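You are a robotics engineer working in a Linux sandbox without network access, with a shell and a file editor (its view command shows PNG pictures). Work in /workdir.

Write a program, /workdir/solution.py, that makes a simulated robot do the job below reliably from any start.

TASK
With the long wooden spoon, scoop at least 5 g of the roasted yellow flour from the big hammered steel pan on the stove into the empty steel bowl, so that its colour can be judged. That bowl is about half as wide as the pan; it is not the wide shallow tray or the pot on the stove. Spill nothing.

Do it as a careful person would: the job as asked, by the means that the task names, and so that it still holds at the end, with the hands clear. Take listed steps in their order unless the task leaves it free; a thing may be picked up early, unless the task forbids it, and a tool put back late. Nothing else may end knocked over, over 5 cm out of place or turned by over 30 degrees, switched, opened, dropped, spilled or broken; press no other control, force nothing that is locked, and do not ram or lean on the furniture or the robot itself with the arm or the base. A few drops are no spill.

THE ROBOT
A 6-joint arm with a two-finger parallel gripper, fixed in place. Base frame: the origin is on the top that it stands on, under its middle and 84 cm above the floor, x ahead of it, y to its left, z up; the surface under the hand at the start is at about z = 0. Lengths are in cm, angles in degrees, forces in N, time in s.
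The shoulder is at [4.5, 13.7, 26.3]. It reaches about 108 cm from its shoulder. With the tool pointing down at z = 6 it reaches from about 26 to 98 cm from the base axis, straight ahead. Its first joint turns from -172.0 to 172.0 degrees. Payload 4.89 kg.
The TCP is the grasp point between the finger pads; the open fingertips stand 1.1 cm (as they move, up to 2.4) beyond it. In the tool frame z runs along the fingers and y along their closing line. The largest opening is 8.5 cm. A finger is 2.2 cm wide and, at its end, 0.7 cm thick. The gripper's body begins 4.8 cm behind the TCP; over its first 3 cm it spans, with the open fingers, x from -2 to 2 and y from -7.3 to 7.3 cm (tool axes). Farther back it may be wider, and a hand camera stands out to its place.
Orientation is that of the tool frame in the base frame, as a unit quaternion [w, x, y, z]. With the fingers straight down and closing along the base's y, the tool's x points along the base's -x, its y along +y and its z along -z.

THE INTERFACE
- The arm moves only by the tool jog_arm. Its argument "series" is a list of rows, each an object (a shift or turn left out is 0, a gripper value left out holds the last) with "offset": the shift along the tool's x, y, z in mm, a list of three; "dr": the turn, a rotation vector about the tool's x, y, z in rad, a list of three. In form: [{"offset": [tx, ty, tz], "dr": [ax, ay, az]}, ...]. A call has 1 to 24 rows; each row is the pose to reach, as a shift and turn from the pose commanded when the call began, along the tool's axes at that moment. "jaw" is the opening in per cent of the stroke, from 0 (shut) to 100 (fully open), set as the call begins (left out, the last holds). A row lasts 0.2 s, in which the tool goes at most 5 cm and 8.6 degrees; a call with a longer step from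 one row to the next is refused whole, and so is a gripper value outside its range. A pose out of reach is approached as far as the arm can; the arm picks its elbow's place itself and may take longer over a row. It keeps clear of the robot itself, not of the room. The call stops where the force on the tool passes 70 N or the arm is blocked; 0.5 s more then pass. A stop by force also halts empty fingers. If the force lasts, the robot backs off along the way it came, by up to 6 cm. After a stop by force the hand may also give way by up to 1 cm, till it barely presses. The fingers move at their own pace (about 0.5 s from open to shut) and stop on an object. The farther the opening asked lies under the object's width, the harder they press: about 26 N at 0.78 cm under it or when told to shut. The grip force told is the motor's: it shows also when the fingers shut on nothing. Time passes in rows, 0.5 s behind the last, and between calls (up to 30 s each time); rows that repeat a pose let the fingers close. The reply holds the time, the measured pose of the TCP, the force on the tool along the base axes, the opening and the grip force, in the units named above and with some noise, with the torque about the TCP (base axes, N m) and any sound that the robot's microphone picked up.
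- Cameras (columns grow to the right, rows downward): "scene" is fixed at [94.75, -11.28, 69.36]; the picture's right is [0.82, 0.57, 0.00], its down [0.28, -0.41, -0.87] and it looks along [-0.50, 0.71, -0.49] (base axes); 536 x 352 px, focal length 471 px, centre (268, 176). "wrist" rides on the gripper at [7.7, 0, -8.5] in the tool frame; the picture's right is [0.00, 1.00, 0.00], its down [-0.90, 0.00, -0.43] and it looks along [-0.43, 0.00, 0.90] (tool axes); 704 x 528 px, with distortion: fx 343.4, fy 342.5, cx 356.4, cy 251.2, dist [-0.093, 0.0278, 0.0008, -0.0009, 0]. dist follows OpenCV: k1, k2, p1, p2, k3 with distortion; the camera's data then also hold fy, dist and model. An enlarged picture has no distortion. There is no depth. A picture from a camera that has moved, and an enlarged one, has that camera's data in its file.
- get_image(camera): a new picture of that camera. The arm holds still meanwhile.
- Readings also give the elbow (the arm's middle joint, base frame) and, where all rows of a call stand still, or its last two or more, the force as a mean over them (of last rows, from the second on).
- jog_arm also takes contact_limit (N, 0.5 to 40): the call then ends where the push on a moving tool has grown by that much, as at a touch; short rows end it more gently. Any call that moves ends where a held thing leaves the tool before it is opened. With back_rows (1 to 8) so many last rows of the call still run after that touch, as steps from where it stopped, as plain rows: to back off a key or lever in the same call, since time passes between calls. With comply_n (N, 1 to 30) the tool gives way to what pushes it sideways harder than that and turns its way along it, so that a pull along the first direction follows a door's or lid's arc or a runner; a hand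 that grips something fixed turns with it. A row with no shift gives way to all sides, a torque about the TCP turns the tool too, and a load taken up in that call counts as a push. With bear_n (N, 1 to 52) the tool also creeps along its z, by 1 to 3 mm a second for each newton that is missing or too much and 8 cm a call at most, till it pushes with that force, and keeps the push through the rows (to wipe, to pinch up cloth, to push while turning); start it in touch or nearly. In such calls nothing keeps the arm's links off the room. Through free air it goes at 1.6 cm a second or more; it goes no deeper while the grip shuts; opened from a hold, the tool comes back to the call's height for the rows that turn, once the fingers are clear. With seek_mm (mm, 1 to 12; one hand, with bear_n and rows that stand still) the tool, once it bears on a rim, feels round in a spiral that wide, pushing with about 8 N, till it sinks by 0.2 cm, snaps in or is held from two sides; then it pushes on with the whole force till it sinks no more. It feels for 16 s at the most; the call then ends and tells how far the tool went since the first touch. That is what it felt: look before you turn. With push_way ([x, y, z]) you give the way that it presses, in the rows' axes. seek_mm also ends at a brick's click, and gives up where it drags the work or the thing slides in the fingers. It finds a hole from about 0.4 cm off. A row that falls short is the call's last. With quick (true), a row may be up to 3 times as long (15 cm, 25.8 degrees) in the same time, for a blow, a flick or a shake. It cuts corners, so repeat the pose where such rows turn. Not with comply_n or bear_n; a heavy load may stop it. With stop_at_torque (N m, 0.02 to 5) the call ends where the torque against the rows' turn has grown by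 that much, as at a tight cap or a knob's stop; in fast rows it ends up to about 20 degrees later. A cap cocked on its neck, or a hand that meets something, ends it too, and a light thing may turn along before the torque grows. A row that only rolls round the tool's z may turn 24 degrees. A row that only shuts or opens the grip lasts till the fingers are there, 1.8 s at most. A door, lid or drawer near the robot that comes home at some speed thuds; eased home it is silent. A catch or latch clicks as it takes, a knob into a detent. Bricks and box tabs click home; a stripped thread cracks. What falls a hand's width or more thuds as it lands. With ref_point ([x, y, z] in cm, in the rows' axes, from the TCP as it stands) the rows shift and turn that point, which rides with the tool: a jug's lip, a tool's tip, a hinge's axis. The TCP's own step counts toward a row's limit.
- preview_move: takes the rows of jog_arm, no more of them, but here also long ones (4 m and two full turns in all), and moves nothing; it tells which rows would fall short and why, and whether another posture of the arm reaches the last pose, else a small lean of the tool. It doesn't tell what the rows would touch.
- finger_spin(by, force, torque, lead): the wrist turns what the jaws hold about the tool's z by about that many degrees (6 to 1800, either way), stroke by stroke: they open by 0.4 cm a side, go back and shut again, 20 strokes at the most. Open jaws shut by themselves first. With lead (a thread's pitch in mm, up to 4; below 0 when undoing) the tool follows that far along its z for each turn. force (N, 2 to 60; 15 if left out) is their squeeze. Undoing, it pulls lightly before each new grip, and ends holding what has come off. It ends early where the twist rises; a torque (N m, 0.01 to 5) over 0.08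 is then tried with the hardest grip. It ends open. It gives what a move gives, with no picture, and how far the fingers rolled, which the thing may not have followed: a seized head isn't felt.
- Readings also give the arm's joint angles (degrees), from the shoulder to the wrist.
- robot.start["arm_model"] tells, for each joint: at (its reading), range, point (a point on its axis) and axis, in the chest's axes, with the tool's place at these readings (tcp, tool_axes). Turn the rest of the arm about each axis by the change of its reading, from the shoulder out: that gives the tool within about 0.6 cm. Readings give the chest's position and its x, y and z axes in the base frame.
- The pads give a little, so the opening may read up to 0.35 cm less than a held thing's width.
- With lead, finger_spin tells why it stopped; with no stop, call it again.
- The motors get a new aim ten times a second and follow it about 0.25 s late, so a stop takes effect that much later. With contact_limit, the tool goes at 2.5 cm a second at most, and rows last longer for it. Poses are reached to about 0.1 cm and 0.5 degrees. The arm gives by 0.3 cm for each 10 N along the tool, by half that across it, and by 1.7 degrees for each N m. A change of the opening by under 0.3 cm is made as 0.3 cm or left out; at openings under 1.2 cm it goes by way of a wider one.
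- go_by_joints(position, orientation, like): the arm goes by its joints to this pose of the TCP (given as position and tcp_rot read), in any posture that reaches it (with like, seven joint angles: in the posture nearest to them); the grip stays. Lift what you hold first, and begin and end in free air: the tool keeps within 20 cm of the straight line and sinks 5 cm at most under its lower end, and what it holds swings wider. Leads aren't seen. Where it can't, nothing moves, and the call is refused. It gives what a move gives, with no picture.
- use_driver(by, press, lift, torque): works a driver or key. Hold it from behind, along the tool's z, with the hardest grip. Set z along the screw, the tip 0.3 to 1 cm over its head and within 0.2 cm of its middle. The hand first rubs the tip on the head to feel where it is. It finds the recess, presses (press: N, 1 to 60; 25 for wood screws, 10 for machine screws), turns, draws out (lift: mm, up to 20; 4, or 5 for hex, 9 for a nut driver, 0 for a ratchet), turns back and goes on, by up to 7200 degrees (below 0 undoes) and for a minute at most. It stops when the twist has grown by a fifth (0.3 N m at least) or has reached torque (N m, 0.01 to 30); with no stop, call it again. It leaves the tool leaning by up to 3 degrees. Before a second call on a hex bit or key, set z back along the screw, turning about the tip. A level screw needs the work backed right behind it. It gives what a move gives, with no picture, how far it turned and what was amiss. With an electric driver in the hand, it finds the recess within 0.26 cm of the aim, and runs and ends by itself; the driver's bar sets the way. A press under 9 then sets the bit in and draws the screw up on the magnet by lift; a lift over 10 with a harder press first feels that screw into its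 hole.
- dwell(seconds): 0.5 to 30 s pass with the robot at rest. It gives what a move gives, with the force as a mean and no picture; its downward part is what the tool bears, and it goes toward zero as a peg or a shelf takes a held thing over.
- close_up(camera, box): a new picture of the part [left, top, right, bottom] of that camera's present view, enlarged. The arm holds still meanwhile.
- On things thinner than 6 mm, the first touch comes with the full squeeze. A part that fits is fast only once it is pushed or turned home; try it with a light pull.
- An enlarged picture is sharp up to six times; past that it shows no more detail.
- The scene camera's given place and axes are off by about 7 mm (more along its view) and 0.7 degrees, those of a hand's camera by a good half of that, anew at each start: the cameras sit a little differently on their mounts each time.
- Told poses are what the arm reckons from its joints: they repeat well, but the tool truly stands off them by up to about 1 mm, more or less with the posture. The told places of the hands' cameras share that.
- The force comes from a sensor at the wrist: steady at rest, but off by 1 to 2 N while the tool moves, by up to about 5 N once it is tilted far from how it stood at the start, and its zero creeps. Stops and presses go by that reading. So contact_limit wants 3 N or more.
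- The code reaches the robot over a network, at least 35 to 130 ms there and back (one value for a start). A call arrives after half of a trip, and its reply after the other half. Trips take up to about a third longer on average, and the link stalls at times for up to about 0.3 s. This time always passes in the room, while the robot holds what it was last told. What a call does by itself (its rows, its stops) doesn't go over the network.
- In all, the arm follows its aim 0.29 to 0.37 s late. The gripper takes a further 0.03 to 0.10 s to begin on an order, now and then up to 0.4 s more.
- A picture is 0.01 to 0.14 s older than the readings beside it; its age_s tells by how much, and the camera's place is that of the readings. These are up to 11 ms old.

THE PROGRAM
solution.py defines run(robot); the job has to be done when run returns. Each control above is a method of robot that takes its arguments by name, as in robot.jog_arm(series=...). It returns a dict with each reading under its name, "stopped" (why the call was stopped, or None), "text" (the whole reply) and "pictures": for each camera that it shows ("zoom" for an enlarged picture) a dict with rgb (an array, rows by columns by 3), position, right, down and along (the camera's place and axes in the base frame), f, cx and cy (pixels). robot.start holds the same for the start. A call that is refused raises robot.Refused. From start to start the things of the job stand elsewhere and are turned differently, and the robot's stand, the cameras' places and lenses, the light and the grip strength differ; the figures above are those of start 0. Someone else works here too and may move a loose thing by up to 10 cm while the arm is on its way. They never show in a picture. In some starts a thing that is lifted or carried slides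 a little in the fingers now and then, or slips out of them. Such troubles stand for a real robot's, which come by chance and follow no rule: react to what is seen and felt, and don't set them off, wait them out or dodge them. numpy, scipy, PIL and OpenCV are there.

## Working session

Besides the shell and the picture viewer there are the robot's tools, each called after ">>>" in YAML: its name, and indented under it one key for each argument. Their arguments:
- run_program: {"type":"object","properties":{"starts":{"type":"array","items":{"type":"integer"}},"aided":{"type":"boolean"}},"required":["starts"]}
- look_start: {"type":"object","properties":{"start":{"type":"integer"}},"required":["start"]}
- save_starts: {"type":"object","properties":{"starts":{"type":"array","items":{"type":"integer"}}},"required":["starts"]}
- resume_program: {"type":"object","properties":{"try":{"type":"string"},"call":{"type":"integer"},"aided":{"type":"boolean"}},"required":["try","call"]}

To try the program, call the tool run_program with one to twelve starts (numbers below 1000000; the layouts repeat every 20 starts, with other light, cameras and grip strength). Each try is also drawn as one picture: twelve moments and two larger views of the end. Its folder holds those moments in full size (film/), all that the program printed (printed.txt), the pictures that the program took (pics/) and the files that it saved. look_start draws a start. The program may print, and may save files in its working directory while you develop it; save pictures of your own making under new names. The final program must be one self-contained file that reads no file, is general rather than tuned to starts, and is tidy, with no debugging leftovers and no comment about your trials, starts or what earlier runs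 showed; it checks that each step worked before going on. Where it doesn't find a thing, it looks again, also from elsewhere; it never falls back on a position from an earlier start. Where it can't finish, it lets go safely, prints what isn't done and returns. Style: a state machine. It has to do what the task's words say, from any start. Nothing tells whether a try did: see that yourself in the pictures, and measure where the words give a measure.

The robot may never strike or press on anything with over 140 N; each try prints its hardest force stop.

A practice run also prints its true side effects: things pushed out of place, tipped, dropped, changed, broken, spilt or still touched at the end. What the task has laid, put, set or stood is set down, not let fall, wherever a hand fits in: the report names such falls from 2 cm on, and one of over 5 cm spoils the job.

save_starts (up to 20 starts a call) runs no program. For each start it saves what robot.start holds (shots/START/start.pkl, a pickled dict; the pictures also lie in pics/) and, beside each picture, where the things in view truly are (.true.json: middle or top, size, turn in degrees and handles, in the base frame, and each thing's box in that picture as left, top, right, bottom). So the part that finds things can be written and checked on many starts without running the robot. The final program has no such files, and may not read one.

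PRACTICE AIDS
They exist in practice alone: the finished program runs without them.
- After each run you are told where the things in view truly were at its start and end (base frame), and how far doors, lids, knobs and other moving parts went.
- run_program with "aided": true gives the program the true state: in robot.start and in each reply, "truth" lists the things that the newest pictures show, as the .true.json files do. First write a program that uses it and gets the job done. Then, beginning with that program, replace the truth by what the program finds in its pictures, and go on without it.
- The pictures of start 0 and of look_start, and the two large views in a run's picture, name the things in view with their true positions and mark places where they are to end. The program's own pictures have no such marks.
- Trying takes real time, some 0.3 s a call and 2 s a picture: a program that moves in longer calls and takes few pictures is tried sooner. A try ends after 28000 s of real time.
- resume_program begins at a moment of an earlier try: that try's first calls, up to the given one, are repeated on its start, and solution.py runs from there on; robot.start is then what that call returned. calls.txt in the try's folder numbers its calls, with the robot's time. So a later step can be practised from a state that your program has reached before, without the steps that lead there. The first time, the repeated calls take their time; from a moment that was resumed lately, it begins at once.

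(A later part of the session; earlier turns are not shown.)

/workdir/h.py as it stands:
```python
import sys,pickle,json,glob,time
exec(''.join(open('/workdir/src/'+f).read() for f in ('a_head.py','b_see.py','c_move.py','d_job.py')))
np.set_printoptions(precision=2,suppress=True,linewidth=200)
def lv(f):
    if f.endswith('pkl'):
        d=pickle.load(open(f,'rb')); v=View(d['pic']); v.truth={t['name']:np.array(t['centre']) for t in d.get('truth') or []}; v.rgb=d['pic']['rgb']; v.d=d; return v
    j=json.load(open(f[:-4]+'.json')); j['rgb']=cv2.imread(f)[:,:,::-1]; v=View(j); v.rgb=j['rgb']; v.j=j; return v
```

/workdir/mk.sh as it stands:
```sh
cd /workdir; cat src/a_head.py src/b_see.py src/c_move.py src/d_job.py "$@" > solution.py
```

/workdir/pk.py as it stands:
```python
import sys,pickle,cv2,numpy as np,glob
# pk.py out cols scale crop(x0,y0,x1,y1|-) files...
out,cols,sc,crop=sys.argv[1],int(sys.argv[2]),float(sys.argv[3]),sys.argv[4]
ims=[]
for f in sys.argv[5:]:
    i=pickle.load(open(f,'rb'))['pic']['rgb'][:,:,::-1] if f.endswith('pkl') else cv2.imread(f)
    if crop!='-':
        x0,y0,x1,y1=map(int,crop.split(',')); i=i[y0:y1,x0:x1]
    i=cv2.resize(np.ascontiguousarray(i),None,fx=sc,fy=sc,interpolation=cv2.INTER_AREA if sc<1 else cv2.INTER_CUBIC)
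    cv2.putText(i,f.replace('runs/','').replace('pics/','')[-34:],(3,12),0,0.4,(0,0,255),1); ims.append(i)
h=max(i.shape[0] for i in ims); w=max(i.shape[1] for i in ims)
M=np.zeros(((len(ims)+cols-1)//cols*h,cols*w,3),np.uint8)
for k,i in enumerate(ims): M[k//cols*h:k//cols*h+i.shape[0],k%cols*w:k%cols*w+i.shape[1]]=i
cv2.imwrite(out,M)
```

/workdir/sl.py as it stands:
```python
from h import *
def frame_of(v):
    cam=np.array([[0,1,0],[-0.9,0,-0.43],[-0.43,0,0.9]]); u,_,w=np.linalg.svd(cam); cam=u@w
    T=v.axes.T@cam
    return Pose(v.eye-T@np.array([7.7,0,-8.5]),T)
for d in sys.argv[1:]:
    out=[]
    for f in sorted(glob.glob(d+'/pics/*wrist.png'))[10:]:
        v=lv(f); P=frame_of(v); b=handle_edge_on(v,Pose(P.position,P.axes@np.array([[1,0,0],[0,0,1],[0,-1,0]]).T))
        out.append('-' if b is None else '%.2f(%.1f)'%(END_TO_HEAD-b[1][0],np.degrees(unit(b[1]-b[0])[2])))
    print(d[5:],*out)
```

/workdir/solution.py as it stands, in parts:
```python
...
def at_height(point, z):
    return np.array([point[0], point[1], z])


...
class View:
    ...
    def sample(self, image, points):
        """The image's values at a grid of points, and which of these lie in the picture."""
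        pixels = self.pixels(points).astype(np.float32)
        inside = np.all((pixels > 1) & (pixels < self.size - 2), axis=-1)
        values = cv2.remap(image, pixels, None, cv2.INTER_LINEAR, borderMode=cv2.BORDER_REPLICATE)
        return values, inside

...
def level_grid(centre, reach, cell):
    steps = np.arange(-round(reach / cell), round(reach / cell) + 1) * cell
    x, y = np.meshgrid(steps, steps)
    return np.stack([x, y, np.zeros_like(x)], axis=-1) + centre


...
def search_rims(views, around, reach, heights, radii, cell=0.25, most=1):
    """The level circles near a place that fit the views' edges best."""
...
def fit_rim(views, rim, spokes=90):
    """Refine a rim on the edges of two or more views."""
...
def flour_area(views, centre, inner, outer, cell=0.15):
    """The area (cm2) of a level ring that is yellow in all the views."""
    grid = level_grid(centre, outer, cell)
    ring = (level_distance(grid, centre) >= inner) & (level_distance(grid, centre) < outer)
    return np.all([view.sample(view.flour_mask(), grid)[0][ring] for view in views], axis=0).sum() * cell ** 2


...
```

>>> run_program:
  starts: [0,4,21,16,14,2,22,44]

```text
start 0: the program ran to its end; ended at 164 s after 97 calls; force stops 0; side effects: none; picture: runs/031_start0/film.png
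truly, at the start (base frame, cm): wooden spoon middle [72.8, 48.3, 18.8], turned -26.0 degrees; hammered steel kadhai pan middle [65.0, 55.0, 16.1], turned 0.0 degrees; large steel bowl middle [35.0, 46.0, 3.0], turned 0.0 degrees; steel almond bowl middle [41.5, 21.5, 2.0], turned 0.0 degrees; pot tongs handle middle [64.1, 31.0, 1.3], turned to -6.0 degrees (shut -6.0, open 35.0); steel pot tongs middle [62.8, 28.6, 1.6], turned -119.0 degrees; steel cashew bowl middle [30.5, 22.0, 2.0], turned 0.0 degrees
truly, at the end (base frame, cm): wooden spoon middle [73.0, 48.6, 19.4], turned -21.0 degrees; hammered steel kadhai pan middle [65.0, 55.0, 16.1], turned 0.0 degrees; large steel bowl middle [35.0, 46.0, 3.0], turned 0.0 degrees; black pan support middle [64.7, 54.2, 10.3], turned 36.0 degrees; steel almond bowl middle [41.5, 21.5, 2.0], turned 0.0 degrees; steel cashew bowl middle [30.5, 22.0, 2.0], turned 0.0 degrees
truly, parts that move: pot tongs handle turns from -6 (shut) to 35 (open) degrees: -6 at the start, -6 to -6 on the way, -6 at the end; left gas knob turns from 0 (shut) to 180 (open) degrees: -0 at the start, -0 to -0 on the way, -0 at the end; dial turns from 0 (shut) to 355 (open) degrees: 0 at the start, 0 to 0 on the way, 0 at the end; middle gas knob turns from 0 (shut) to 180 (open) degrees: -0 at the start, -0 to -0 on the way, -0 at the end; right gas knob turns from 0 (shut) to 180 (open) degrees: -0 at the start, -0 to -0 on the way, -0 at the end; lighter plunger slides from 0 (shut) to 14 (open) mm: -0 at the start, -0 to -0 on the way, -0 at the end
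35p55
flour covers 0 cm2 of the bowl's floor
flour covers 58 cm2 of the bowl's floor

start 4: the program ran to its end; ended at 163 s after 97 calls; force stops 0; side effects: none; picture: runs/031_start4/film.png
truly, at the start (base frame, cm): wooden spoon middle [67.8, 48.3, 18.8], turned -26.0 degrees; hammered steel kadhai pan middle [60.0, 55.0, 16.1], turned 0.0 degrees; large steel bowl middle [30.0, 46.0, 3.0], turned 0.0 degrees; black pan support middle [59.7, 54.2, 10.3], turned 36.0 degrees; steel almond bowl middle [36.5, 21.5, 2.0], turned 0.0 degrees
truly, at the end (base frame, cm): wooden spoon middle [68.1, 48.7, 19.4], turned -20.0 degrees; hammered steel kadhai pan middle [60.0, 55.0, 16.1], turned 0.0 degrees; large steel bowl middle [30.0, 46.0, 3.0], turned 0.0 degrees; black pan support middle [59.7, 54.2, 10.3], turned 36.0 degrees; steel almond bowl middle [36.5, 21.5, 2.0], turned 0.0 degrees; steel cashew bowl middle [25.5, 22.0, 2.0], turned 0.0 degrees
truly, parts that move: left gas knob turns from 0 (shut) to 180 (open) degrees: -0 at the start, -0 to -0 on the way, -0 at the end; dial turns from 0 (shut) to 355 (open) degrees: 0 at the start, 0 to 0 on the way, 0 at the end; middle gas knob turns from 0 (shut) to 180 (open) degrees: -0 at the start, -0 to -0 on the way, -0 at the end; pot tongs handle turns from -6 (shut) to 35 (open) degrees: -6 at the start, -6 to -6 on the way, -6 at the end; right gas knob turns from 0 (shut) to 180 (open) degrees: -0 at the start, -0 to -0 on the way, -0 at the end; lighter plunger slides from 0 (shut) to 14 (open) mm: -0 at the start, -0 to -0 on the way, -0 at the end
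35p52
flour covers 7 cm2 of the bowl's floor
flour covers 54 cm2 of the bowl's floor

start 21: the program ran to its end; ended at 169 s after 96 calls; force stops 0; side effects: none; picture: runs/031_start21/film.png
truly, at the start (base frame, cm): wooden spoon middle [62.8, 48.3, 18.8], turned -26.0 degrees; hammered steel kadhai pan middle [55.0, 55.0, 16.1], turned 0.0 degrees; large steel bowl middle [25.0, 46.0, 3.0], turned 0.0 degrees; steel almond bowl middle [31.5, 21.5, 2.0], turned 0.0 degrees; pot tongs handle middle [54.1, 31.0, 1.3], turned to -6.0 degrees (shut -6.0, open 35.0); steel pot tongs middle [52.8, 28.6, 1.6], turned -119.0 degrees
truly, at the end (base frame, cm): wooden spoon middle [63.3, 48.5, 19.5], turned -22.0 degrees; hammered steel kadhai pan middle [55.0, 55.0, 16.1], turned 0.0 degrees; large steel bowl middle [25.0, 46.0, 3.0], turned 0.0 degrees; dial middle [22.0, 77.0, 4.8], turned to 0.0 degrees (shut 0.0, open 355.0); kitchen timer middle [22.0, 77.0, 1.7], turned -12.0 degrees
truly, parts that move: pot tongs handle turns from -6 (shut) to 35 (open) degrees: -6 at the start, -6 to -6 on the way, -6 at the end; left gas knob turns from 0 (shut) to 180 (open) degrees: -0 at the start, -0 to -0 on the way, -0 at the end; dial turns from 0 (shut) to 355 (open) degrees: 0 at the start, 0 to 0 on the way, 0 at the end; middle gas knob turns from 0 (shut) to 180 (open) degrees: -0 at the start, -0 to -0 on the way, -0 at the end; right gas knob turns from 0 (shut) to 180 (open) degrees: -0 at the start, -0 to -0 on the way, -0 at the end; lighter plunger slides from 0 (shut) to 14 (open) mm: -0 at the start, -0 to -0 on the way, -0 at the end
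35p60
aim: there is no flour on the spoon
flour covers 43 cm2 of the bowl's floor

start 16: the program ran to its end; ended at 156 s after 94 calls; force stops 0; side effects: none; picture: runs/031_start16/film.png
truly, at the start (base frame, cm): wooden spoon middle [72.8, 48.3, 18.8], turned -26.0 degrees; hammered steel kadhai pan middle [65.0, 55.0, 16.1], turned 0.0 degrees; large steel bowl middle [35.0, 46.0, 3.0], turned 0.0 degrees; steel almond bowl middle [41.5, 21.5, 2.0], turned 0.0 degrees; steel cashew bowl middle [30.5, 22.0, 2.0], turned 0.0 degrees
truly, at the end (base frame, cm): wooden spoon middle [73.3, 48.1, 19.4], turned -22.0 degrees; hammered steel kadhai pan middle [65.0, 55.0, 16.1], turned 0.0 degrees; large steel bowl middle [35.0, 46.0, 3.0], turned 0.0 degrees; steel cashew bowl middle [30.5, 22.0, 2.0], turned 0.0 degrees
truly, parts that move: left gas knob turns from 0 (shut) to 180 (open) degrees: -0 at the start, -0 to -0 on the way, -0 at the end; pot tongs handle turns from -6 (shut) to 35 (open) degrees: -6 at the start, -6 to -6 on the way, -6 at the end; middle gas knob turns from 0 (shut) to 180 (open) degrees: -0 at the start, -0 to -0 on the way, -0 at the end; dial turns from 0 (shut) to 355 (open) degrees: 0 at the start, 0 to 0 on the way, 0 at the end; right gas knob turns from 0 (shut) to 180 (open) degrees: -0 at the start, -0 to -0 on the way, -0 at the end; lighter plunger slides from 0 (shut) to 14 (open) mm: -0 at the start, -0 to -0 on the way, -0 at the end
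35p52
aim: there is no flour on the spoon
flour covers 58 cm2 of the bowl's floor

start 14: the program ran to its end; ended at 166 s after 97 calls; force stops 0; side effects: none; picture: runs/031_start14/film.png
truly, at the start (base frame, cm): wooden spoon middle [72.8, 48.3, 18.8], turned -26.0 degrees; hammered steel kadhai pan middle [65.0, 55.0, 16.1], turned 0.0 degrees; large steel bowl middle [35.0, 46.0, 3.0], turned 0.0 degrees; big steel spoon middle [4.0, 44.3, 0.2], turned 12.0 degrees
truly, at the end (base frame, cm): wooden spoon middle [73.1, 48.4, 19.4], turned -23.0 degrees; hammered steel kadhai pan middle [65.0, 55.0, 16.1], turned 0.0 degrees; large steel bowl middle [35.0, 46.0, 3.0], turned 0.0 degrees; dial middle [32.0, 77.0, 4.8], turned to 0.0 degrees (shut 0.0, open 355.0); black pan support middle [64.7, 54.2, 10.3], turned 36.0 degrees; kitchen timer middle [32.0, 77.0, 1.7], turned -12.0 degrees
truly, parts that move: pot tongs handle turns from -6 (shut) to 35 (open) degrees: -6 at the start, -6 to -6 on the way, -6 at the end; left gas knob turns from 0 (shut) to 180 (open) degrees: -0 at the start, -0 to -0 on the way, -0 at the end; dial turns from 0 (shut) to 355 (open) degrees: 0 at the start, 0 to 0 on the way, 0 at the end; middle gas knob turns from 0 (shut) to 180 (open) degrees: -0 at the start, -0 to -0 on the way, -0 at the end; right gas knob turns from 0 (shut) to 180 (open) degrees: -0 at the start, -0 to -0 on the way, -0 at the end; lighter plunger slides from 0 (shut) to 14 (open) mm: -0 at the start, -0 to -0 on the way, -0 at the end
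35p58
flour covers 0 cm2 of the bowl's floor
flour covers 45 cm2 of the bowl's floor

start 2: the program ran to its end; ended at 162 s after 97 calls; force stops 0; side effects: none; picture: runs/031_start2/film.png
truly, at the start (base frame, cm): wooden spoon middle [72.8, 48.3, 18.8], turned -26.0 degrees; hammered steel kadhai pan middle [65.0, 55.0, 16.1], turned 0.0 degrees; large steel bowl middle [35.0, 46.0, 3.0], turned 0.0 degrees
truly, at the end (base frame, cm): wooden spoon middle [73.4, 48.2, 19.5], turned -21.0 degrees; hammered steel kadhai pan middle [65.0, 55.0, 16.1], turned 0.0 degrees; large steel bowl middle [35.0, 46.0, 3.0], turned 0.0 degrees; dial middle [32.0, 77.0, 4.8], turned to 0.0 degrees (shut 0.0, open 355.0); left brass burner middle [64.7, 54.2, 10.3], turned 0.0 degrees; black pan support middle [64.7, 54.2, 10.3], turned 36.0 degrees; kitchen timer middle [32.0, 77.0, 1.7], turned -12.0 degrees
truly, parts that move: dial turns from 0 (shut) to 355 (open) degrees: 0 at the start, 0 to 0 on the way, 0 at the end; left gas knob turns from 0 (shut) to 180 (open) degrees: -0 at the start, -0 to -0 on the way, -0 at the end; middle gas knob turns from 0 (shut) to 180 (open) degrees: -0 at the start, -0 to -0 on the way, -0 at the end; pot tongs handle turns from -6 (shut) to 35 (open) degrees: -6 at the start, -6 to -6 on the way, -6 at the end; right gas knob turns from 0 (shut) to 180 (open) degrees: -0 at the start, -0 to -0 on the way, -0 at the end
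35p45
flour covers 8 cm2 of the bowl's floor
flour covers 47 cm2 of the bowl's floor

start 22: the program ran to its end; ended at 159 s after 93 calls; force stops 0; side effects: none; picture: runs/031_start22/film.png
truly, at the start (base frame, cm): wooden spoon middle [72.8, 48.3, 18.8], turned -26.0 degrees; hammered steel kadhai pan middle [65.0, 55.0, 16.1], turned 0.0 degrees; large steel bowl middle [35.0, 46.0, 3.0], turned 0.0 degrees
truly, at the end (base frame, cm): wooden spoon middle [73.3, 47.9, 19.6], turned -26.0 degrees; hammered steel kadhai pan middle [65.0, 55.0, 16.1], turned 0.0 degrees; large steel bowl middle [35.0, 46.0, 3.0], turned 0.0 degrees; steel cashew bowl middle [30.5, 22.0, 2.0], turned 0.0 degrees
truly, parts that move: pot tongs handle turns from -6 (shut) to 35 (open) degrees: -6 at the start, -6 to -6 on the way, -6 at the end; dial turns from 0 (shut) to 355 (open) degrees: 0 at the start, 0 to 0 on the way, 0 at the end; left gas knob turns from 0 (shut) to 180 (open) degrees: -0 at the start, -0 to -0 on the way, -0 at the end; middle gas knob turns from 0 (shut) to 180 (open) degrees: -0 at the start, -0 to -0 on the way, -0 at the end; right gas knob turns from 0 (shut) to 180 (open) degrees: -0 at the start, -0 to -0 on the way, -0 at the end; lighter plunger slides from 0 (shut) to 14 (open) mm: -0 at the start, -0 to -0 on the way, -0 at the end
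35p55
aim: there is no flour on the spoon
flour covers 44 cm2 of the bowl's floor

start 44: the program ran to its end; ended at 160 s after 95 calls; force stops 0; side effects: none; picture: runs/031_start44/film.png
truly, at the start (base frame, cm): wooden spoon middle [67.8, 48.3, 18.8], turned -26.0 degrees; hammered steel kadhai pan middle [60.0, 55.0, 16.1], turned 0.0 degrees; large steel bowl middle [30.0, 46.0, 3.0], turned 0.0 degrees; pot tongs handle middle [59.1, 31.0, 1.3], turned to -6.0 degrees (shut -6.0, open 35.0); steel pot tongs middle [57.8, 28.6, 1.6], turned -119.0 degrees; black pan support middle [59.7, 54.2, 10.3], turned 36.0 degrees; left gas knob middle [76.7, 37.7, 4.9], turned to -0.0 degrees (shut 0.0, open 180.0); steel almond bowl middle [36.5, 21.5, 2.0], turned 0.0 degrees; steel ghee spoon middle [82.0, 21.1, 3.5], turned -50.0 degrees; steel ghee bowl middle [80.3, 23.9, 2.4], turned 0.0 degrees
truly, at the end (base frame, cm): wooden spoon middle [67.7, 48.8, 19.4], turned -25.0 degrees; hammered steel kadhai pan middle [60.0, 55.0, 16.1], turned 0.0 degrees; large steel bowl middle [30.0, 46.0, 3.0], turned 0.0 degrees
truly, parts that move: pot tongs handle turns from -6 (shut) to 35 (open) degrees: -6 at the start, -6 to -6 on the way, -6 at the end; left gas knob turns from 0 (shut) to 180 (open) degrees: -0 at the start, -0 to -0 on the way, -0 at the end; middle gas knob turns from 0 (shut) to 180 (open) degrees: -0 at the start, -0 to -0 on the way, -0 at the end; dial turns from 0 (shut) to 355 (open) degrees: 0 at the start, 0 to 0 on the way, 0 at the end; right gas knob turns from 0 (shut) to 180 (open) degrees: -0 at the start, -0 to -0 on the way, -0 at the end; lighter plunger slides from 0 (shut) to 14 (open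) mm: -0 at the start, -0 to -0 on the way, -0 at the end
35p55
aim: there is no flour on the spoon
flour covers 41 cm2 of the bowl's floor
```

```bash
cd /workdir && python3 pk.py v/a.png 4 0.7 - $(for s in 0 4 21 16 14 2 22 44; do ls runs/031_start$s/pics/*zoom.png | tail -1; done)
```

```text
(no output)
```

View /workdir/v/a.png

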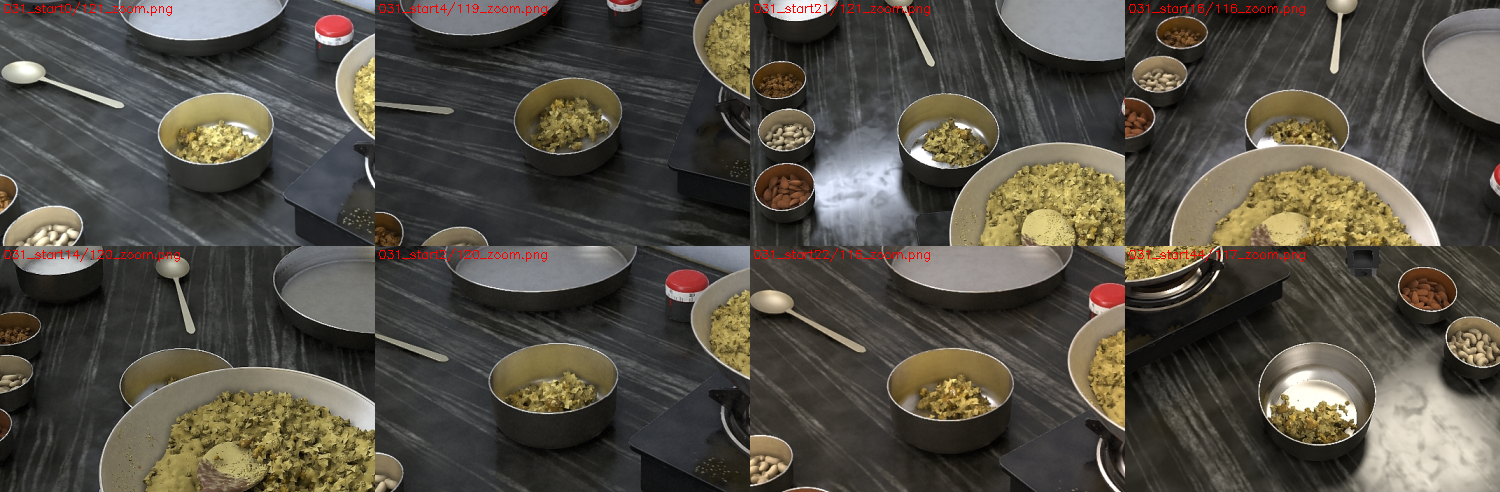

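```bash
cd /workdir && bash mk.sh && python3 - <<'E'
import ast,re,collections
s=open('solution.py').read(); t=ast.parse(s)
names=collections.Counter(re.findall(r'[A-Za-z_]\w*',s))
defs=[n.name for n in ast.walk(t) if isinstance(n,(ast.FunctionDef,ast.ClassDef))]+[x.id for n in t.body if isinstance(n,ast.Assign) for x in n.targets if isinstance(x,ast.Name)]+[a.asname or a.name for n in t.body if isinstance(n,(ast.Import,ast.ImportFrom)) for a in n.names]
print('unused',[d for d in defs if names[d]<2])
print('long',[(i+1,len(l)) for i,l in enumerate(s.split('\n')) if len(l)>120], len(s.split('\n')))
print(re.findall(r'open\(|pickle|truth|variant|start \d',s))
E
sed -n '/^def hovering/,/^class Job/p;/    def scoop/,/    # ---- getting clear/p' solution.py; python3 pk.py v/a.png 3 0.7 - $(for s in 0 22 2; do ls runs/031_start$s/pics/*zoom.png | head -1; done)
```

```text
unused []
long [] 910
[]
def hovering(centre, yaw):
    """Just over the bowl whose rim has that centre, with the handle a little raised."""
    return Stance(centre + 2 * heading(yaw) + 3.5 * UP, yaw, 12)


def carry_way(lifted, bowl, yaw):
    """Level out of the pan, then down to the bowl."""
    over = at_height(bowl.centre, lifted.head[2])
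    beyond_pan = over + min(5.0, np.linalg.norm(lifted.head - over)) * unit(lifted.head - over)
    return [lifted, Stance(beyond_pan, yaw, 0), hovering(bowl.centre, yaw)]


def pour_way(centre, yaw):
    """The spoon steepens with its tip low inside the bowl whose rim has that centre."""
    return [stance_by_tip(at_height(centre, share * centre[2]) + back * heading(yaw), yaw, pitch)
            for pitch, back, share in ((25, -2.8, 0.75), (45, -0.5, 0.55), (62, 0.0, 0.55))]


# ---------------------------------------------------------------- the job

EYE_HEIGHT = 50.0       # of the hand camera while it looks round
TRAVEL_HEIGHT = 38.0    # of the grasp point between such looks
FLOUR_HEIGHT = 15.0     # a first guess, only to aim the camera
STAND_OFF = 9.0         # of the hand before it moves in on the handle
HAND_GAP = 0.5          # the least between the hand and the pan
JAW_APPROACH = 50
ENOUGH_FLOUR = 12.0     # cm2 of the bowl's floor; 5 g in a single layer cover less
SPILT_FLOUR = 4.0       # cm2 of the worktop beside the bowl
MOST_VISITS = 5         # of any one state


class Job:
    def scoop(self):
        """Draw the head up through the flour, levelling it early so that what falls stays in the pan."""
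        head, yaw, pitch = self.rest
        self.guide([Stance(head + 0.8 * UP, yaw, pitch)], "raising the spoon off the rim", step=0.2)
        if self.scoops:
            way = dig_way(self.rest, self.pan, self.lowest_tip + 1.5)
            self.guide([stance_by_tip(at_height(head, way[0].head[2] - 2), yaw, 40), way[0]], "drawing back")
            self.guide(way[1:], "digging in", step=0.6, swing=2.5)
            head, yaw, pitch = way[-1]
        self.scoops += 1
        self.guide([Stance(at_height(head, self.pan.centre[2] - 1), yaw, 11), self.lifted], "scooping",
                   step=0.5, swing=1.5)
        self.check_hold()
        return self.carry

    def carry(self):
        self.trail = carry_way(self.lifted, self.bowl, self.pour_yaw)
        self.guide(self.trail[1:], "carrying the flour", step=3.0)
        return self.aim

    def aim(self):
        """See how the spoon now lies in the fingers, that it bears flour and that the bowl is under it."""
        self.check_hold()
        self.pour_centre = self.bowl.centre
        if self.scene_error is None:
            return self.pour
        view = self.scene_view()
        position, axes = self.hold.frame(self.arm.pose)
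        position = position + self.scene_error
        aside = head_aside(view, Pose(position, axes), self.hold.to_head)
        if head_is_bare(view, position + axes @ (-self.hold.to_head - 1.5, aside, 0.5)):
            raise Setback("there is no flour on the spoon")
        shift = self.bowl_shift(view)
        if shift is None and self.visits[self.follow_bowl]:
            shift = np.zeros(3)
        if shift is None or np.linalg.norm(shift) > 2:
            return self.follow_bowl
        self.pour_centre = self.bowl.centre + shift - aside * heading(self.pour_yaw + 90)
        return self.pour

    def follow_bowl(self):
        """Raise the spoon out of the scene camera's way, and head for where the bowl is now."""
        self.guide([self.trail[1]], "raising the spoon")
        shift = self.bowl_shift(self.scene_view())
        if shift is None:
            raise Setback("the bowl is no longer to be seen")
        self.bowl = self.bowl._replace(centre=self.bowl.centre + shift)
        self.pour_yaw = self.choose_pour_yaw(self.trail[1::-1], self.arm.joints, 4)
        if self.pour_yaw is None:
            raise Setback("the arm has no way to the bowl's new place")
        return self.carry

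    def pour(self):
        self.poured = True
        way = pour_way(self.pour_centre, self.pour_yaw)
        self.guide(way, "tipping the spoon", swing=3.5)
        self.guide(way[-2::-1] + [hovering(self.pour_centre, self.pour_yaw)], "levelling", swing=6)
        return self.lay_back

    def lay_back(self):
        """Return the spoon to its place in the pan, by the way that it came."""
        head, yaw, pitch = self.rest
        if self.trail:
            low = self.hold.stance(self.arm.pose).head[2] < self.lifted.head[2] - 2
            self.guide(self.trail[1::-1] if low else self.trail[:1], "returning to the pan", step=2.5)
            self.trail = []
        self.check_hold()
        along = spoon_axes(yaw, pitch)[:, 0]
        head = head + max(0.0, HAND_GAP - self.hold.clearance(self.rest, self.pan)) * along
        self.guide([Stance(head + 3 * along + 4 * UP, yaw, pitch)], "lowering the spoon")
        self.guide([Stance(head + 0.4 * UP, yaw, pitch - 1)], "laying the spoon down", step=0.5)
        self.arm.holding = False
        self.arm.set_jaw(22)
        self.arm.set_jaw(JAW_APPROACH)
        if handle_edge_on(self.arm.picture("wrist"), self.hold.frame(self.arm.pose)) is None:
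            print("the spoon did not stay where it was laid")
        self.withdraw()
        return self.find_bowl

    # ---- getting clear
```

View /workdir/v/a.png

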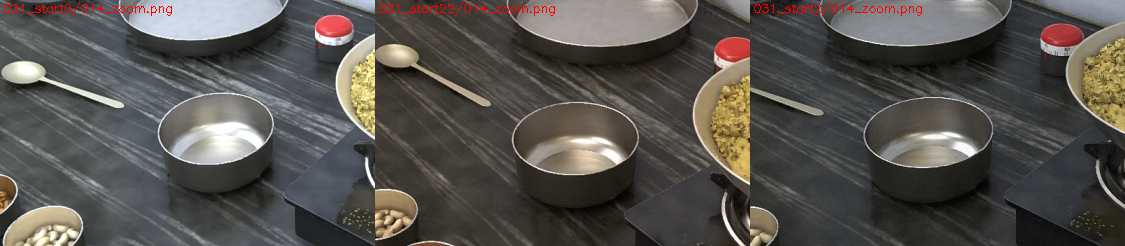

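>>> run_program:
  starts: [60,61,62,63,64,65,66,67,68,69,70,71]

```text
start 60: the program ran to its end; ended at 84 s after 50 calls; force stops 0; side effects: none; picture: runs/032_start60/film.png
truly, at the start (base frame, cm): wooden spoon middle [72.8, 48.3, 18.8], turned -26.0 degrees; hammered steel kadhai pan middle [65.0, 55.0, 16.1], turned 0.0 degrees; large steel bowl middle [35.0, 46.0, 3.0], turned 0.0 degrees; steel almond bowl middle [41.5, 21.5, 2.0], turned 0.0 degrees; steel cashew bowl middle [30.5, 22.0, 2.0], turned 0.0 degrees; steel raisin bowl middle [19.5, 21.0, 2.0], turned 0.0 degrees
truly, at the end (base frame, cm): wooden spoon middle [73.0, 48.5, 19.0], turned -25.0 degrees; hammered steel kadhai pan middle [65.0, 55.0, 16.1], turned 0.0 degrees; large steel bowl middle [35.0, 46.0, 3.0], turned 0.0 degrees
truly, parts that move: pot tongs handle turns from -6 (shut) to 35 (open) degrees: -6 at the start, -6 to -6 on the way, -6 at the end; dial turns from 0 (shut) to 355 (open) degrees: 0 at the start, 0 to 0 on the way, 0 at the end; left gas knob turns from 0 (shut) to 180 (open) degrees: -0 at the start, -0 to -0 on the way, -0 at the end; middle gas knob turns from 0 (shut) to 180 (open) degrees: -0 at the start, -0 to -0 on the way, -0 at the end; right gas knob turns from 0 (shut) to 180 (open) degrees: -0 at the start, -0 to -0 on the way, -0 at the end; lighter plunger slides from 0 (shut) to 14 (open) mm: -0 at the start, -0 to -0 on the way, -0 at the end
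flour covers 47 cm2 of the bowl's floor

start 61: the program ran to its end; ended at 79 s after 49 calls; force stops 0; side effects: none; picture: runs/032_start61/film.png
truly, at the start (base frame, cm): wooden spoon middle [62.8, 48.3, 18.8], turned -26.0 degrees; hammered steel kadhai pan middle [55.0, 55.0, 16.1], turned 0.0 degrees; large steel bowl middle [25.0, 46.0, 3.0], turned 0.0 degrees
truly, at the end (base frame, cm): wooden spoon middle [62.8, 48.4, 19.0], turned -24.0 degrees; hammered steel kadhai pan middle [55.0, 55.0, 16.1], turned 0.0 degrees; large steel bowl middle [25.0, 46.0, 3.0], turned 0.0 degrees; dial middle [22.0, 77.0, 4.8], turned to 0.0 degrees (shut 0.0, open 355.0); black pan support middle [54.7, 54.2, 10.3], turned 36.0 degrees; kitchen timer middle [22.0, 77.0, 1.7], turned -12.0 degrees
truly, parts that move: left gas knob turns from 0 (shut) to 180 (open) degrees: -0 at the start, -0 to -0 on the way, -0 at the end; dial turns from 0 (shut) to 355 (open) degrees: 0 at the start, 0 to 0 on the way, 0 at the end; middle gas knob turns from 0 (shut) to 180 (open) degrees: -0 at the start, -0 to -0 on the way, -0 at the end; pot tongs handle turns from -6 (shut) to 35 (open) degrees: -6 at the start, -6 to -6 on the way, -6 at the end; right gas knob turns from 0 (shut) to 180 (open) degrees: -0 at the start, -0 to -0 on the way, -0 at the end; lighter plunger slides from 0 (shut) to 14 (open) mm: -0 at the start, -0 to -0 on the way, -0 at the end
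flour covers 49 cm2 of the bowl's floor

start 62: the program ran to its end; ended at 83 s after 49 calls; force stops 0; side effects: none; picture: runs/032_start62/film.png
truly, at the start (base frame, cm): wooden spoon middle [72.8, 48.3, 18.8], turned -26.0 degrees; hammered steel kadhai pan middle [65.0, 55.0, 16.1], turned 0.0 degrees; large steel bowl middle [35.0, 46.0, 3.0], turned 0.0 degrees; steel almond bowl middle [41.5, 21.5, 2.0], turned 0.0 degrees
truly, at the end (base frame, cm): wooden spoon middle [72.8, 48.4, 19.0], turned -25.0 degrees; hammered steel kadhai pan middle [65.0, 55.0, 16.1], turned 0.0 degrees; large steel bowl middle [35.0, 46.0, 3.0], turned 0.0 degrees
truly, parts that move: pot tongs handle turns from -6 (shut) to 35 (open) degrees: -6 at the start, -6 to -6 on the way, -6 at the end; left gas knob turns from 0 (shut) to 180 (open) degrees: -0 at the start, -0 to -0 on the way, -0 at the end; dial turns from 0 (shut) to 355 (open) degrees: 0 at the start, 0 to 0 on the way, 0 at the end; middle gas knob turns from 0 (shut) to 180 (open) degrees: -0 at the start, -0 to -0 on the way, -0 at the end; right gas knob turns from 0 (shut) to 180 (open) degrees: -0 at the start, -0 to -0 on the way, -0 at the end; lighter plunger slides from 0 (shut) to 14 (open) mm: -0 at the start, -0 to -0 on the way, -0 at the end
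flour covers 42 cm2 of the bowl's floor

start 63: the program ran to its end; ended at 83 s after 50 calls; force stops 0; side effects: none; picture: runs/032_start63/film.png
truly, at the start (base frame, cm): wooden spoon middle [67.8, 48.3, 18.8], turned -26.0 degrees; hammered steel kadhai pan middle [60.0, 55.0, 16.1], turned 0.0 degrees; large steel bowl middle [30.0, 46.0, 3.0], turned 0.0 degrees; pot tongs handle middle [59.1, 31.0, 1.3], turned to -6.0 degrees (shut -6.0, open 35.0); steel pot tongs middle [57.8, 28.6, 1.6], turned -119.0 degrees; steel almond bowl middle [36.5, 21.5, 2.0], turned 0.0 degrees; steel ghee spoon middle [82.0, 21.1, 3.5], turned -50.0 degrees; steel ghee bowl middle [80.3, 23.9, 2.4], turned 0.0 degrees
truly, at the end (base frame, cm): wooden spoon middle [67.9, 48.1, 19.1], turned -25.0 degrees; hammered steel kadhai pan middle [60.0, 55.0, 16.1], turned 0.0 degrees; large steel bowl middle [30.0, 46.0, 3.0], turned 0.0 degrees
truly, parts that move: pot tongs handle turns from -6 (shut) to 35 (open) degrees: -6 at the start, -6 to -6 on the way, -6 at the end; left gas knob turns from 0 (shut) to 180 (open) degrees: -0 at the start, -0 to -0 on the way, -0 at the end; dial turns from 0 (shut) to 355 (open) degrees: 0 at the start, 0 to 0 on the way, 0 at the end; middle gas knob turns from 0 (shut) to 180 (open) degrees: -0 at the start, -0 to -0 on the way, -0 at the end; right gas knob turns from 0 (shut) to 180 (open) degrees: -0 at the start, -0 to -0 on the way, -0 at the end; lighter plunger slides from 0 (shut) to 14 (open) mm: -0 at the start, -0 to -0 on the way, -0 at the end
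flour covers 41 cm2 of the bowl's floor

start 64: the program ran to its end; ended at 80 s after 49 calls; force stops 0; side effects: none; picture: runs/032_start64/film.png
truly, at the start (base frame, cm): wooden spoon middle [67.8, 48.3, 18.8], turned -26.0 degrees; hammered steel kadhai pan middle [60.0, 55.0, 16.1], turned 0.0 degrees; large steel bowl middle [30.0, 46.0, 3.0], turned 0.0 degrees
truly, at the end (base frame, cm): wooden spoon middle [67.7, 48.6, 18.9], turned -25.0 degrees; hammered steel kadhai pan middle [60.0, 55.0, 16.1], turned 0.0 degrees; large steel bowl middle [30.0, 46.0, 3.0], turned 0.0 degrees; dial middle [27.0, 77.0, 4.8], turned to 0.0 degrees (shut 0.0, open 355.0); kitchen timer middle [27.0, 77.0, 1.7], turned -12.0 degrees; black pan support middle [59.7, 54.2, 10.3], turned 36.0 degrees
truly, parts that move: left gas knob turns from 0 (shut) to 180 (open) degrees: -0 at the start, -0 to -0 on the way, -0 at the end; pot tongs handle turns from -6 (shut) to 35 (open) degrees: -6 at the start, -6 to -6 on the way, -6 at the end; middle gas knob turns from 0 (shut) to 180 (open) degrees: -0 at the start, -0 to -0 on the way, -0 at the end; dial turns from 0 (shut) to 355 (open) degrees: 0 at the start, 0 to 0 on the way, 0 at the end; right gas knob turns from 0 (shut) to 180 (open) degrees: -0 at the start, -0 to -0 on the way, -0 at the end; lighter plunger slides from 0 (shut) to 14 (open) mm: -0 at the start, -0 to -0 on the way, -0 at the end
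flour covers 48 cm2 of the bowl's floor

start 65: the program ran to its end; ended at 82 s after 49 calls; force stops 0; side effects: none; picture: runs/032_start65/film.png
truly, at the start (base frame, cm): wooden spoon middle [72.8, 48.3, 18.8], turned -26.0 degrees; hammered steel kadhai pan middle [65.0, 55.0, 16.1], turned 0.0 degrees; large steel bowl middle [35.0, 46.0, 3.0], turned 0.0 degrees; steel almond bowl middle [41.5, 21.5, 2.0], turned 0.0 degrees
truly, at the end (base frame, cm): wooden spoon middle [72.9, 48.6, 19.0], turned -25.0 degrees; hammered steel kadhai pan middle [65.0, 55.0, 16.1], turned 0.0 degrees; large steel bowl middle [35.0, 46.0, 3.0], turned 0.0 degrees
truly, parts that move: left gas knob turns from 0 (shut) to 180 (open) degrees: -0 at the start, -0 to -0 on the way, -0 at the end; pot tongs handle turns from -6 (shut) to 35 (open) degrees: -6 at the start, -6 to -6 on the way, -6 at the end; dial turns from 0 (shut) to 355 (open) degrees: 0 at the start, 0 to 0 on the way, 0 at the end; middle gas knob turns from 0 (shut) to 180 (open) degrees: -0 at the start, -0 to -0 on the way, -0 at the end; right gas knob turns from 0 (shut) to 180 (open) degrees: -0 at the start, -0 to -0 on the way, -0 at the end; lighter plunger slides from 0 (shut) to 14 (open) mm: -0 at the start, -0 to -0 on the way, -0 at the end
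flour covers 45 cm2 of the bowl's floor

start 66: the program ran to its end; ended at 79 s after 49 calls; force stops 0; side effects: none; picture: runs/032_start66/film.png
truly, at the start (base frame, cm): wooden spoon middle [72.8, 48.3, 18.8], turned -26.0 degrees; hammered steel kadhai pan middle [65.0, 55.0, 16.1], turned 0.0 degrees; large steel bowl middle [35.0, 46.0, 3.0], turned 0.0 degrees; steel almond bowl middle [41.5, 21.5, 2.0], turned 0.0 degrees; black pan support middle [64.7, 54.2, 10.3], turned 36.0 degrees; steel cashew bowl middle [30.5, 22.0, 2.0], turned 0.0 degrees; pot tongs handle middle [64.1, 31.0, 1.3], turned to -6.0 degrees (shut -6.0, open 35.0); steel pot tongs middle [62.8, 28.6, 1.6], turned -119.0 degrees; steel raisin bowl middle [19.5, 21.0, 2.0], turned 0.0 degrees
truly, at the end (base frame, cm): wooden spoon middle [73.0, 48.3, 19.0], turned -25.0 degrees; hammered steel kadhai pan middle [65.0, 55.0, 16.1], turned 0.0 degrees; large steel bowl middle [35.0, 46.0, 3.0], turned 0.0 degrees
truly, parts that move: pot tongs handle turns from -6 (shut) to 35 (open) degrees: -6 at the start, -6 to -6 on the way, -6 at the end; left gas knob turns from 0 (shut) to 180 (open) degrees: -0 at the start, -0 to -0 on the way, -0 at the end; dial turns from 0 (shut) to 355 (open) degrees: 0 at the start, 0 to 0 on the way, 0 at the end; middle gas knob turns from 0 (shut) to 180 (open) degrees: -0 at the start, -0 to -0 on the way, -0 at the end; right gas knob turns from 0 (shut) to 180 (open) degrees: -0 at the start, -0 to -0 on the way, -0 at the end; lighter plunger slides from 0 (shut) to 14 (open) mm: -0 at the start, -0 to -0 on the way, -0 at the end
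flour covers 53 cm2 of the bowl's floor

start 67: the program ran to its end; ended at 155 s after 92 calls; force stops 0; side effects: none; picture: runs/032_start67/film.png
truly, at the start (base frame, cm): wooden spoon middle [72.8, 48.3, 18.8], turned -26.0 degrees; hammered steel kadhai pan middle [65.0, 55.0, 16.1], turned 0.0 degrees; large steel bowl middle [35.0, 46.0, 3.0], turned 0.0 degrees; steel almond bowl middle [41.5, 21.5, 2.0], turned 0.0 degrees; pot tongs handle middle [64.1, 31.0, 1.3], turned to -6.0 degrees (shut -6.0, open 35.0); steel pot tongs middle [62.8, 28.6, 1.6], turned -119.0 degrees; steel ghee spoon middle [87.0, 21.1, 3.5], turned -50.0 degrees; steel cashew bowl middle [30.5, 22.0, 2.0], turned 0.0 degrees; steel ghee bowl middle [85.3, 23.9, 2.4], turned 0.0 degrees
truly, at the end (base frame, cm): wooden spoon middle [73.2, 48.8, 19.4], turned -22.0 degrees; hammered steel kadhai pan middle [65.0, 55.0, 16.1], turned 0.0 degrees; large steel bowl middle [35.0, 46.0, 3.0], turned 0.0 degrees; dial middle [32.0, 77.0, 4.8], turned to 0.0 degrees (shut 0.0, open 355.0); black pan support middle [64.7, 54.2, 10.3], turned 36.0 degrees; kitchen timer middle [32.0, 77.0, 1.7], turned -12.0 degrees
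truly, parts that move: pot tongs handle turns from -6 (shut) to 35 (open) degrees: -6 at the start, -6 to -6 on the way, -6 at the end; left gas knob turns from 0 (shut) to 180 (open) degrees: -0 at the start, -0 to -0 on the way, -0 at the end; dial turns from 0 (shut) to 355 (open) degrees: 0 at the start, 0 to 0 on the way, 0 at the end; middle gas knob turns from 0 (shut) to 180 (open) degrees: -0 at the start, -0 to -0 on the way, -0 at the end; right gas knob turns from 0 (shut) to 180 (open) degrees: -0 at the start, -0 to -0 on the way, -0 at the end; lighter plunger slides from 0 (shut) to 14 (open) mm: -0 at the start, -0 to -0 on the way, -0 at the end
flour covers 10 cm2 of the bowl's floor
flour covers 50 cm2 of the bowl's floor

start 68: the program ran to its end; ended at 80 s after 49 calls; force stops 0; side effects: none; picture: runs/032_start68/film.png
truly, at the start (base frame, cm): wooden spoon middle [72.8, 48.3, 18.8], turned -26.0 degrees; hammered steel kadhai pan middle [65.0, 55.0, 16.1], turned 0.0 degrees; large steel bowl middle [35.0, 46.0, 3.0], turned 0.0 degrees; big steel spoon middle [4.0, 44.3, 0.2], turned 12.0 degrees
truly, at the end (base frame, cm): wooden spoon middle [73.1, 48.4, 19.0], turned -25.0 degrees; hammered steel kadhai pan middle [65.0, 55.0, 16.1], turned 0.0 degrees; large steel bowl middle [35.0, 46.0, 3.0], turned 0.0 degrees
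truly, parts that move: pot tongs handle turns from -6 (shut) to 35 (open) degrees: -6 at the start, -6 to -6 on the way, -6 at the end; left gas knob turns from 0 (shut) to 180 (open) degrees: -0 at the start, -0 to -0 on the way, -0 at the end; dial turns from 0 (shut) to 355 (open) degrees: 0 at the start, 0 to 0 on the way, 0 at the end; middle gas knob turns from 0 (shut) to 180 (open) degrees: -0 at the start, -0 to -0 on the way, -0 at the end; right gas knob turns from 0 (shut) to 180 (open) degrees: -0 at the start, -0 to -0 on the way, -0 at the end; lighter plunger slides from 0 (shut) to 14 (open) mm: -0 at the start, -0 to -0 on the way, -0 at the end
flour covers 53 cm2 of the bowl's floor

start 69: the program ran to its end; ended at 80 s after 49 calls; force stops 0; side effects: none; picture: runs/032_start69/film.png
truly, at the start (base frame, cm): wooden spoon middle [72.8, 48.3, 18.8], turned -26.0 degrees; hammered steel kadhai pan middle [65.0, 55.0, 16.1], turned 0.0 degrees; large steel bowl middle [35.0, 46.0, 3.0], turned 0.0 degrees; steel almond bowl middle [41.5, 21.5, 2.0], turned 0.0 degrees; pot tongs handle middle [64.1, 31.0, 1.3], turned to -6.0 degrees (shut -6.0, open 35.0); steel pot tongs middle [62.8, 28.6, 1.6], turned -119.0 degrees
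truly, at the end (base frame, cm): wooden spoon middle [73.0, 48.5, 19.0], turned -25.0 degrees; hammered steel kadhai pan middle [65.0, 55.0, 16.1], turned 0.0 degrees; large steel bowl middle [35.0, 46.0, 3.0], turned 0.0 degrees; dial middle [32.0, 77.0, 4.8], turned to 0.0 degrees (shut 0.0, open 355.0); kitchen timer middle [32.0, 77.0, 1.7], turned -12.0 degrees; black pan support middle [64.7, 54.2, 10.3], turned 36.0 degrees
truly, parts that move: pot tongs handle turns from -6 (shut) to 35 (open) degrees: -6 at the start, -6 to -6 on the way, -6 at the end; left gas knob turns from 0 (shut) to 180 (open) degrees: -0 at the start, -0 to -0 on the way, -0 at the end; dial turns from 0 (shut) to 355 (open) degrees: 0 at the start, 0 to 0 on the way, 0 at the end; middle gas knob turns from 0 (shut) to 180 (open) degrees: -0 at the start, -0 to -0 on the way, -0 at the end; right gas knob turns from 0 (shut) to 180 (open) degrees: -0 at the start, -0 to -0 on the way, -0 at the end; lighter plunger slides from 0 (shut) to 14 (open) mm: -0 at the start, -0 to -0 on the way, -0 at the end
flour covers 49 cm2 of the bowl's floor

start 70: the program ran to its end; ended at 78 s after 49 calls; force stops 0; side effects: none; picture: runs/032_start70/film.png
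truly, at the start (base frame, cm): wooden spoon middle [72.8, 48.3, 18.8], turned -26.0 degrees; hammered steel kadhai pan middle [65.0, 55.0, 16.1], turned 0.0 degrees; large steel bowl middle [35.0, 46.0, 3.0], turned 0.0 degrees; steel almond bowl middle [41.5, 21.5, 2.0], turned 0.0 degrees
truly, at the end (base frame, cm): wooden spoon middle [73.0, 48.4, 19.0], turned -25.0 degrees; hammered steel kadhai pan middle [65.0, 55.0, 16.1], turned 0.0 degrees; large steel bowl middle [35.0, 46.0, 3.0], turned 0.0 degrees; dial middle [32.0, 77.0, 4.8], turned to 0.0 degrees (shut 0.0, open 355.0); black pan support middle [64.7, 54.2, 10.3], turned 36.0 degrees; kitchen timer middle [32.0, 77.0, 1.7], turned -12.0 degrees
truly, parts that move: pot tongs handle turns from -6 (shut) to 35 (open) degrees: -6 at the start, -6 to -6 on the way, -6 at the end; dial turns from 0 (shut) to 355 (open) degrees: 0 at the start, 0 to 0 on the way, 0 at the end; left gas knob turns from 0 (shut) to 180 (open) degrees: -0 at the start, -0 to -0 on the way, -0 at the end; middle gas knob turns from 0 (shut) to 180 (open) degrees: -0 at the start, -0 to -0 on the way, -0 at the end; right gas knob turns from 0 (shut) to 180 (open) degrees: -0 at the start, -0 to -0 on the way, -0 at the end; lighter plunger slides from 0 (shut) to 14 (open) mm: -0 at the start, -0 to -0 on the way, -0 at the end
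flour covers 47 cm2 of the bowl's floor

start 71: the program ran to its end; ended at 82 s after 50 calls; force stops 0; side effects: none; picture: runs/032_start71/film.png
truly, at the start (base frame, cm): wooden spoon middle [72.8, 48.3, 18.8], turned -26.0 degrees; hammered steel kadhai pan middle [65.0, 55.0, 16.1], turned 0.0 degrees; large steel bowl middle [35.0, 46.0, 3.0], turned 0.0 degrees; steel almond bowl middle [41.5, 21.5, 2.0], turned 0.0 degrees; steel cashew bowl middle [30.5, 22.0, 2.0], turned 0.0 degrees
truly, at the end (base frame, cm): wooden spoon middle [72.8, 48.3, 19.1], turned -24.0 degrees; hammered steel kadhai pan middle [65.0, 55.0, 16.1], turned 0.0 degrees; large steel bowl middle [35.0, 46.0, 3.0], turned 0.0 degrees
truly, parts that move: pot tongs handle turns from -6 (shut) to 35 (open) degrees: -6 at the start, -6 to -6 on the way, -6 at the end; left gas knob turns from 0 (shut) to 180 (open) degrees: -0 at the start, -0 to -0 on the way, -0 at the end; dial turns from 0 (shut) to 355 (open) degrees: 0 at the start, 0 to 0 on the way, 0 at the end; middle gas knob turns from 0 (shut) to 180 (open) degrees: -0 at the start, -0 to -0 on the way, -0 at the end; right gas knob turns from 0 (shut) to 180 (open) degrees: -0 at the start, -0 to -0 on the way, -0 at the end; lighter plunger slides from 0 (shut) to 14 (open) mm: -0 at the start, -0 to -0 on the way, -0 at the end
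flour covers 58 cm2 of the bowl's floor
```

```bash
cd /workdir && cp solution.py safe2.py && cat > fin.py <<'E'
from h import *
# end views: worktop round the bowl, rectified from the last hand-camera picture, plus stray yellow outside bowl and pan
ims=[]
for d in sys.argv[1:]:
    fs=sorted(glob.glob(d+'/pics/*wrist.png'))[-2:]; vs=[lv(f) for f in fs]
    g=search_rims(vs,np.array([30,46,0.]),12,[6],[7.6]); b=fit_rim(vs,g[0])
    G=level_grid(at_height(b.centre+[4,4,0],0.3),21,0.13)[::-1]
    im=np.ascontiguousarray(vs[-1].sample(np.ascontiguousarray(vs[-1].rgb),G)[0][:,:,::-1])
    im=np.clip(im*1.3,0,255).astype(np.uint8)
    cv2.putText(im,d[-7:]+' out %.1f'%flour_area(vs,at_height(b.centre,0.3),b.radius+2,2*b.radius),(3,14),0,0.5,(0,0,255),2); ims.append(im)
ims+=[ims[0]*0]*(-len(ims)%4)
cv2.imwrite('v/a.png',np.vstack([np.hstack(ims[k:k+4]) for k in range(0,len(ims),4)]))
E
python3 fin.py runs/032_*; python3 sl.py runs/032_*
```

```text
032_start60 20.55(-0.2) 20.55(-0.5) 20.53(-0.3) 20.55(-0.8) 20.35(-2.2) - -
032_start61 20.44(-0.5) 20.44(-0.6) 20.42(-0.4) 20.44(-0.8) 20.32(-2.8) - -
032_start62 20.57(-0.6) 20.57(-0.4) 20.53(-0.1) 20.88(-0.5) 20.91(-3.1) - -
032_start63 20.57(-0.9) 20.57(-0.5) 20.51(-0.2) 20.57(-0.6) 20.39(-2.8) - -
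032_start64 20.53(-0.3) 20.55(-0.5) 20.51(-0.3) 21.43(-0.9) 21.44(-1.9) - -
032_start65 20.53(-0.2) 20.53(0.0) 20.50(0.4) 20.53(-0.2) 20.49(-2.5) - -
032_start66 20.58(-0.7) 20.59(-0.1) 20.53(0.1) 20.60(-0.7) 20.56(-1.1) - -
032_start67 20.51(-0.1) 20.58(-0.8) - 20.58(-0.9) 20.72(-3.9) - - - - - 20.77(-1.0) 20.51(-0.4) 20.51(-0.9) 20.46(-4.8) 20.94(-0.9) 20.65(-3.2) - -
032_start68 20.49(-0.6) 20.51(0.1) 20.44(-0.0) 20.35(-0.5) 20.14(-1.8) - -
032_start69 20.60(-0.6) 20.60(-0.6) 20.59(-0.2) 20.62(-0.7) 20.53(-2.1) - -
032_start70 20.50(0.0) 20.51(-0.3) 20.46(0.1) 20.51(-0.4) 20.31(-2.2) - -
032_start71 20.60(-0.6) 20.60(-0.8) 20.59(-0.7) 20.60(-1.2) 20.45(-3.4) - -
```

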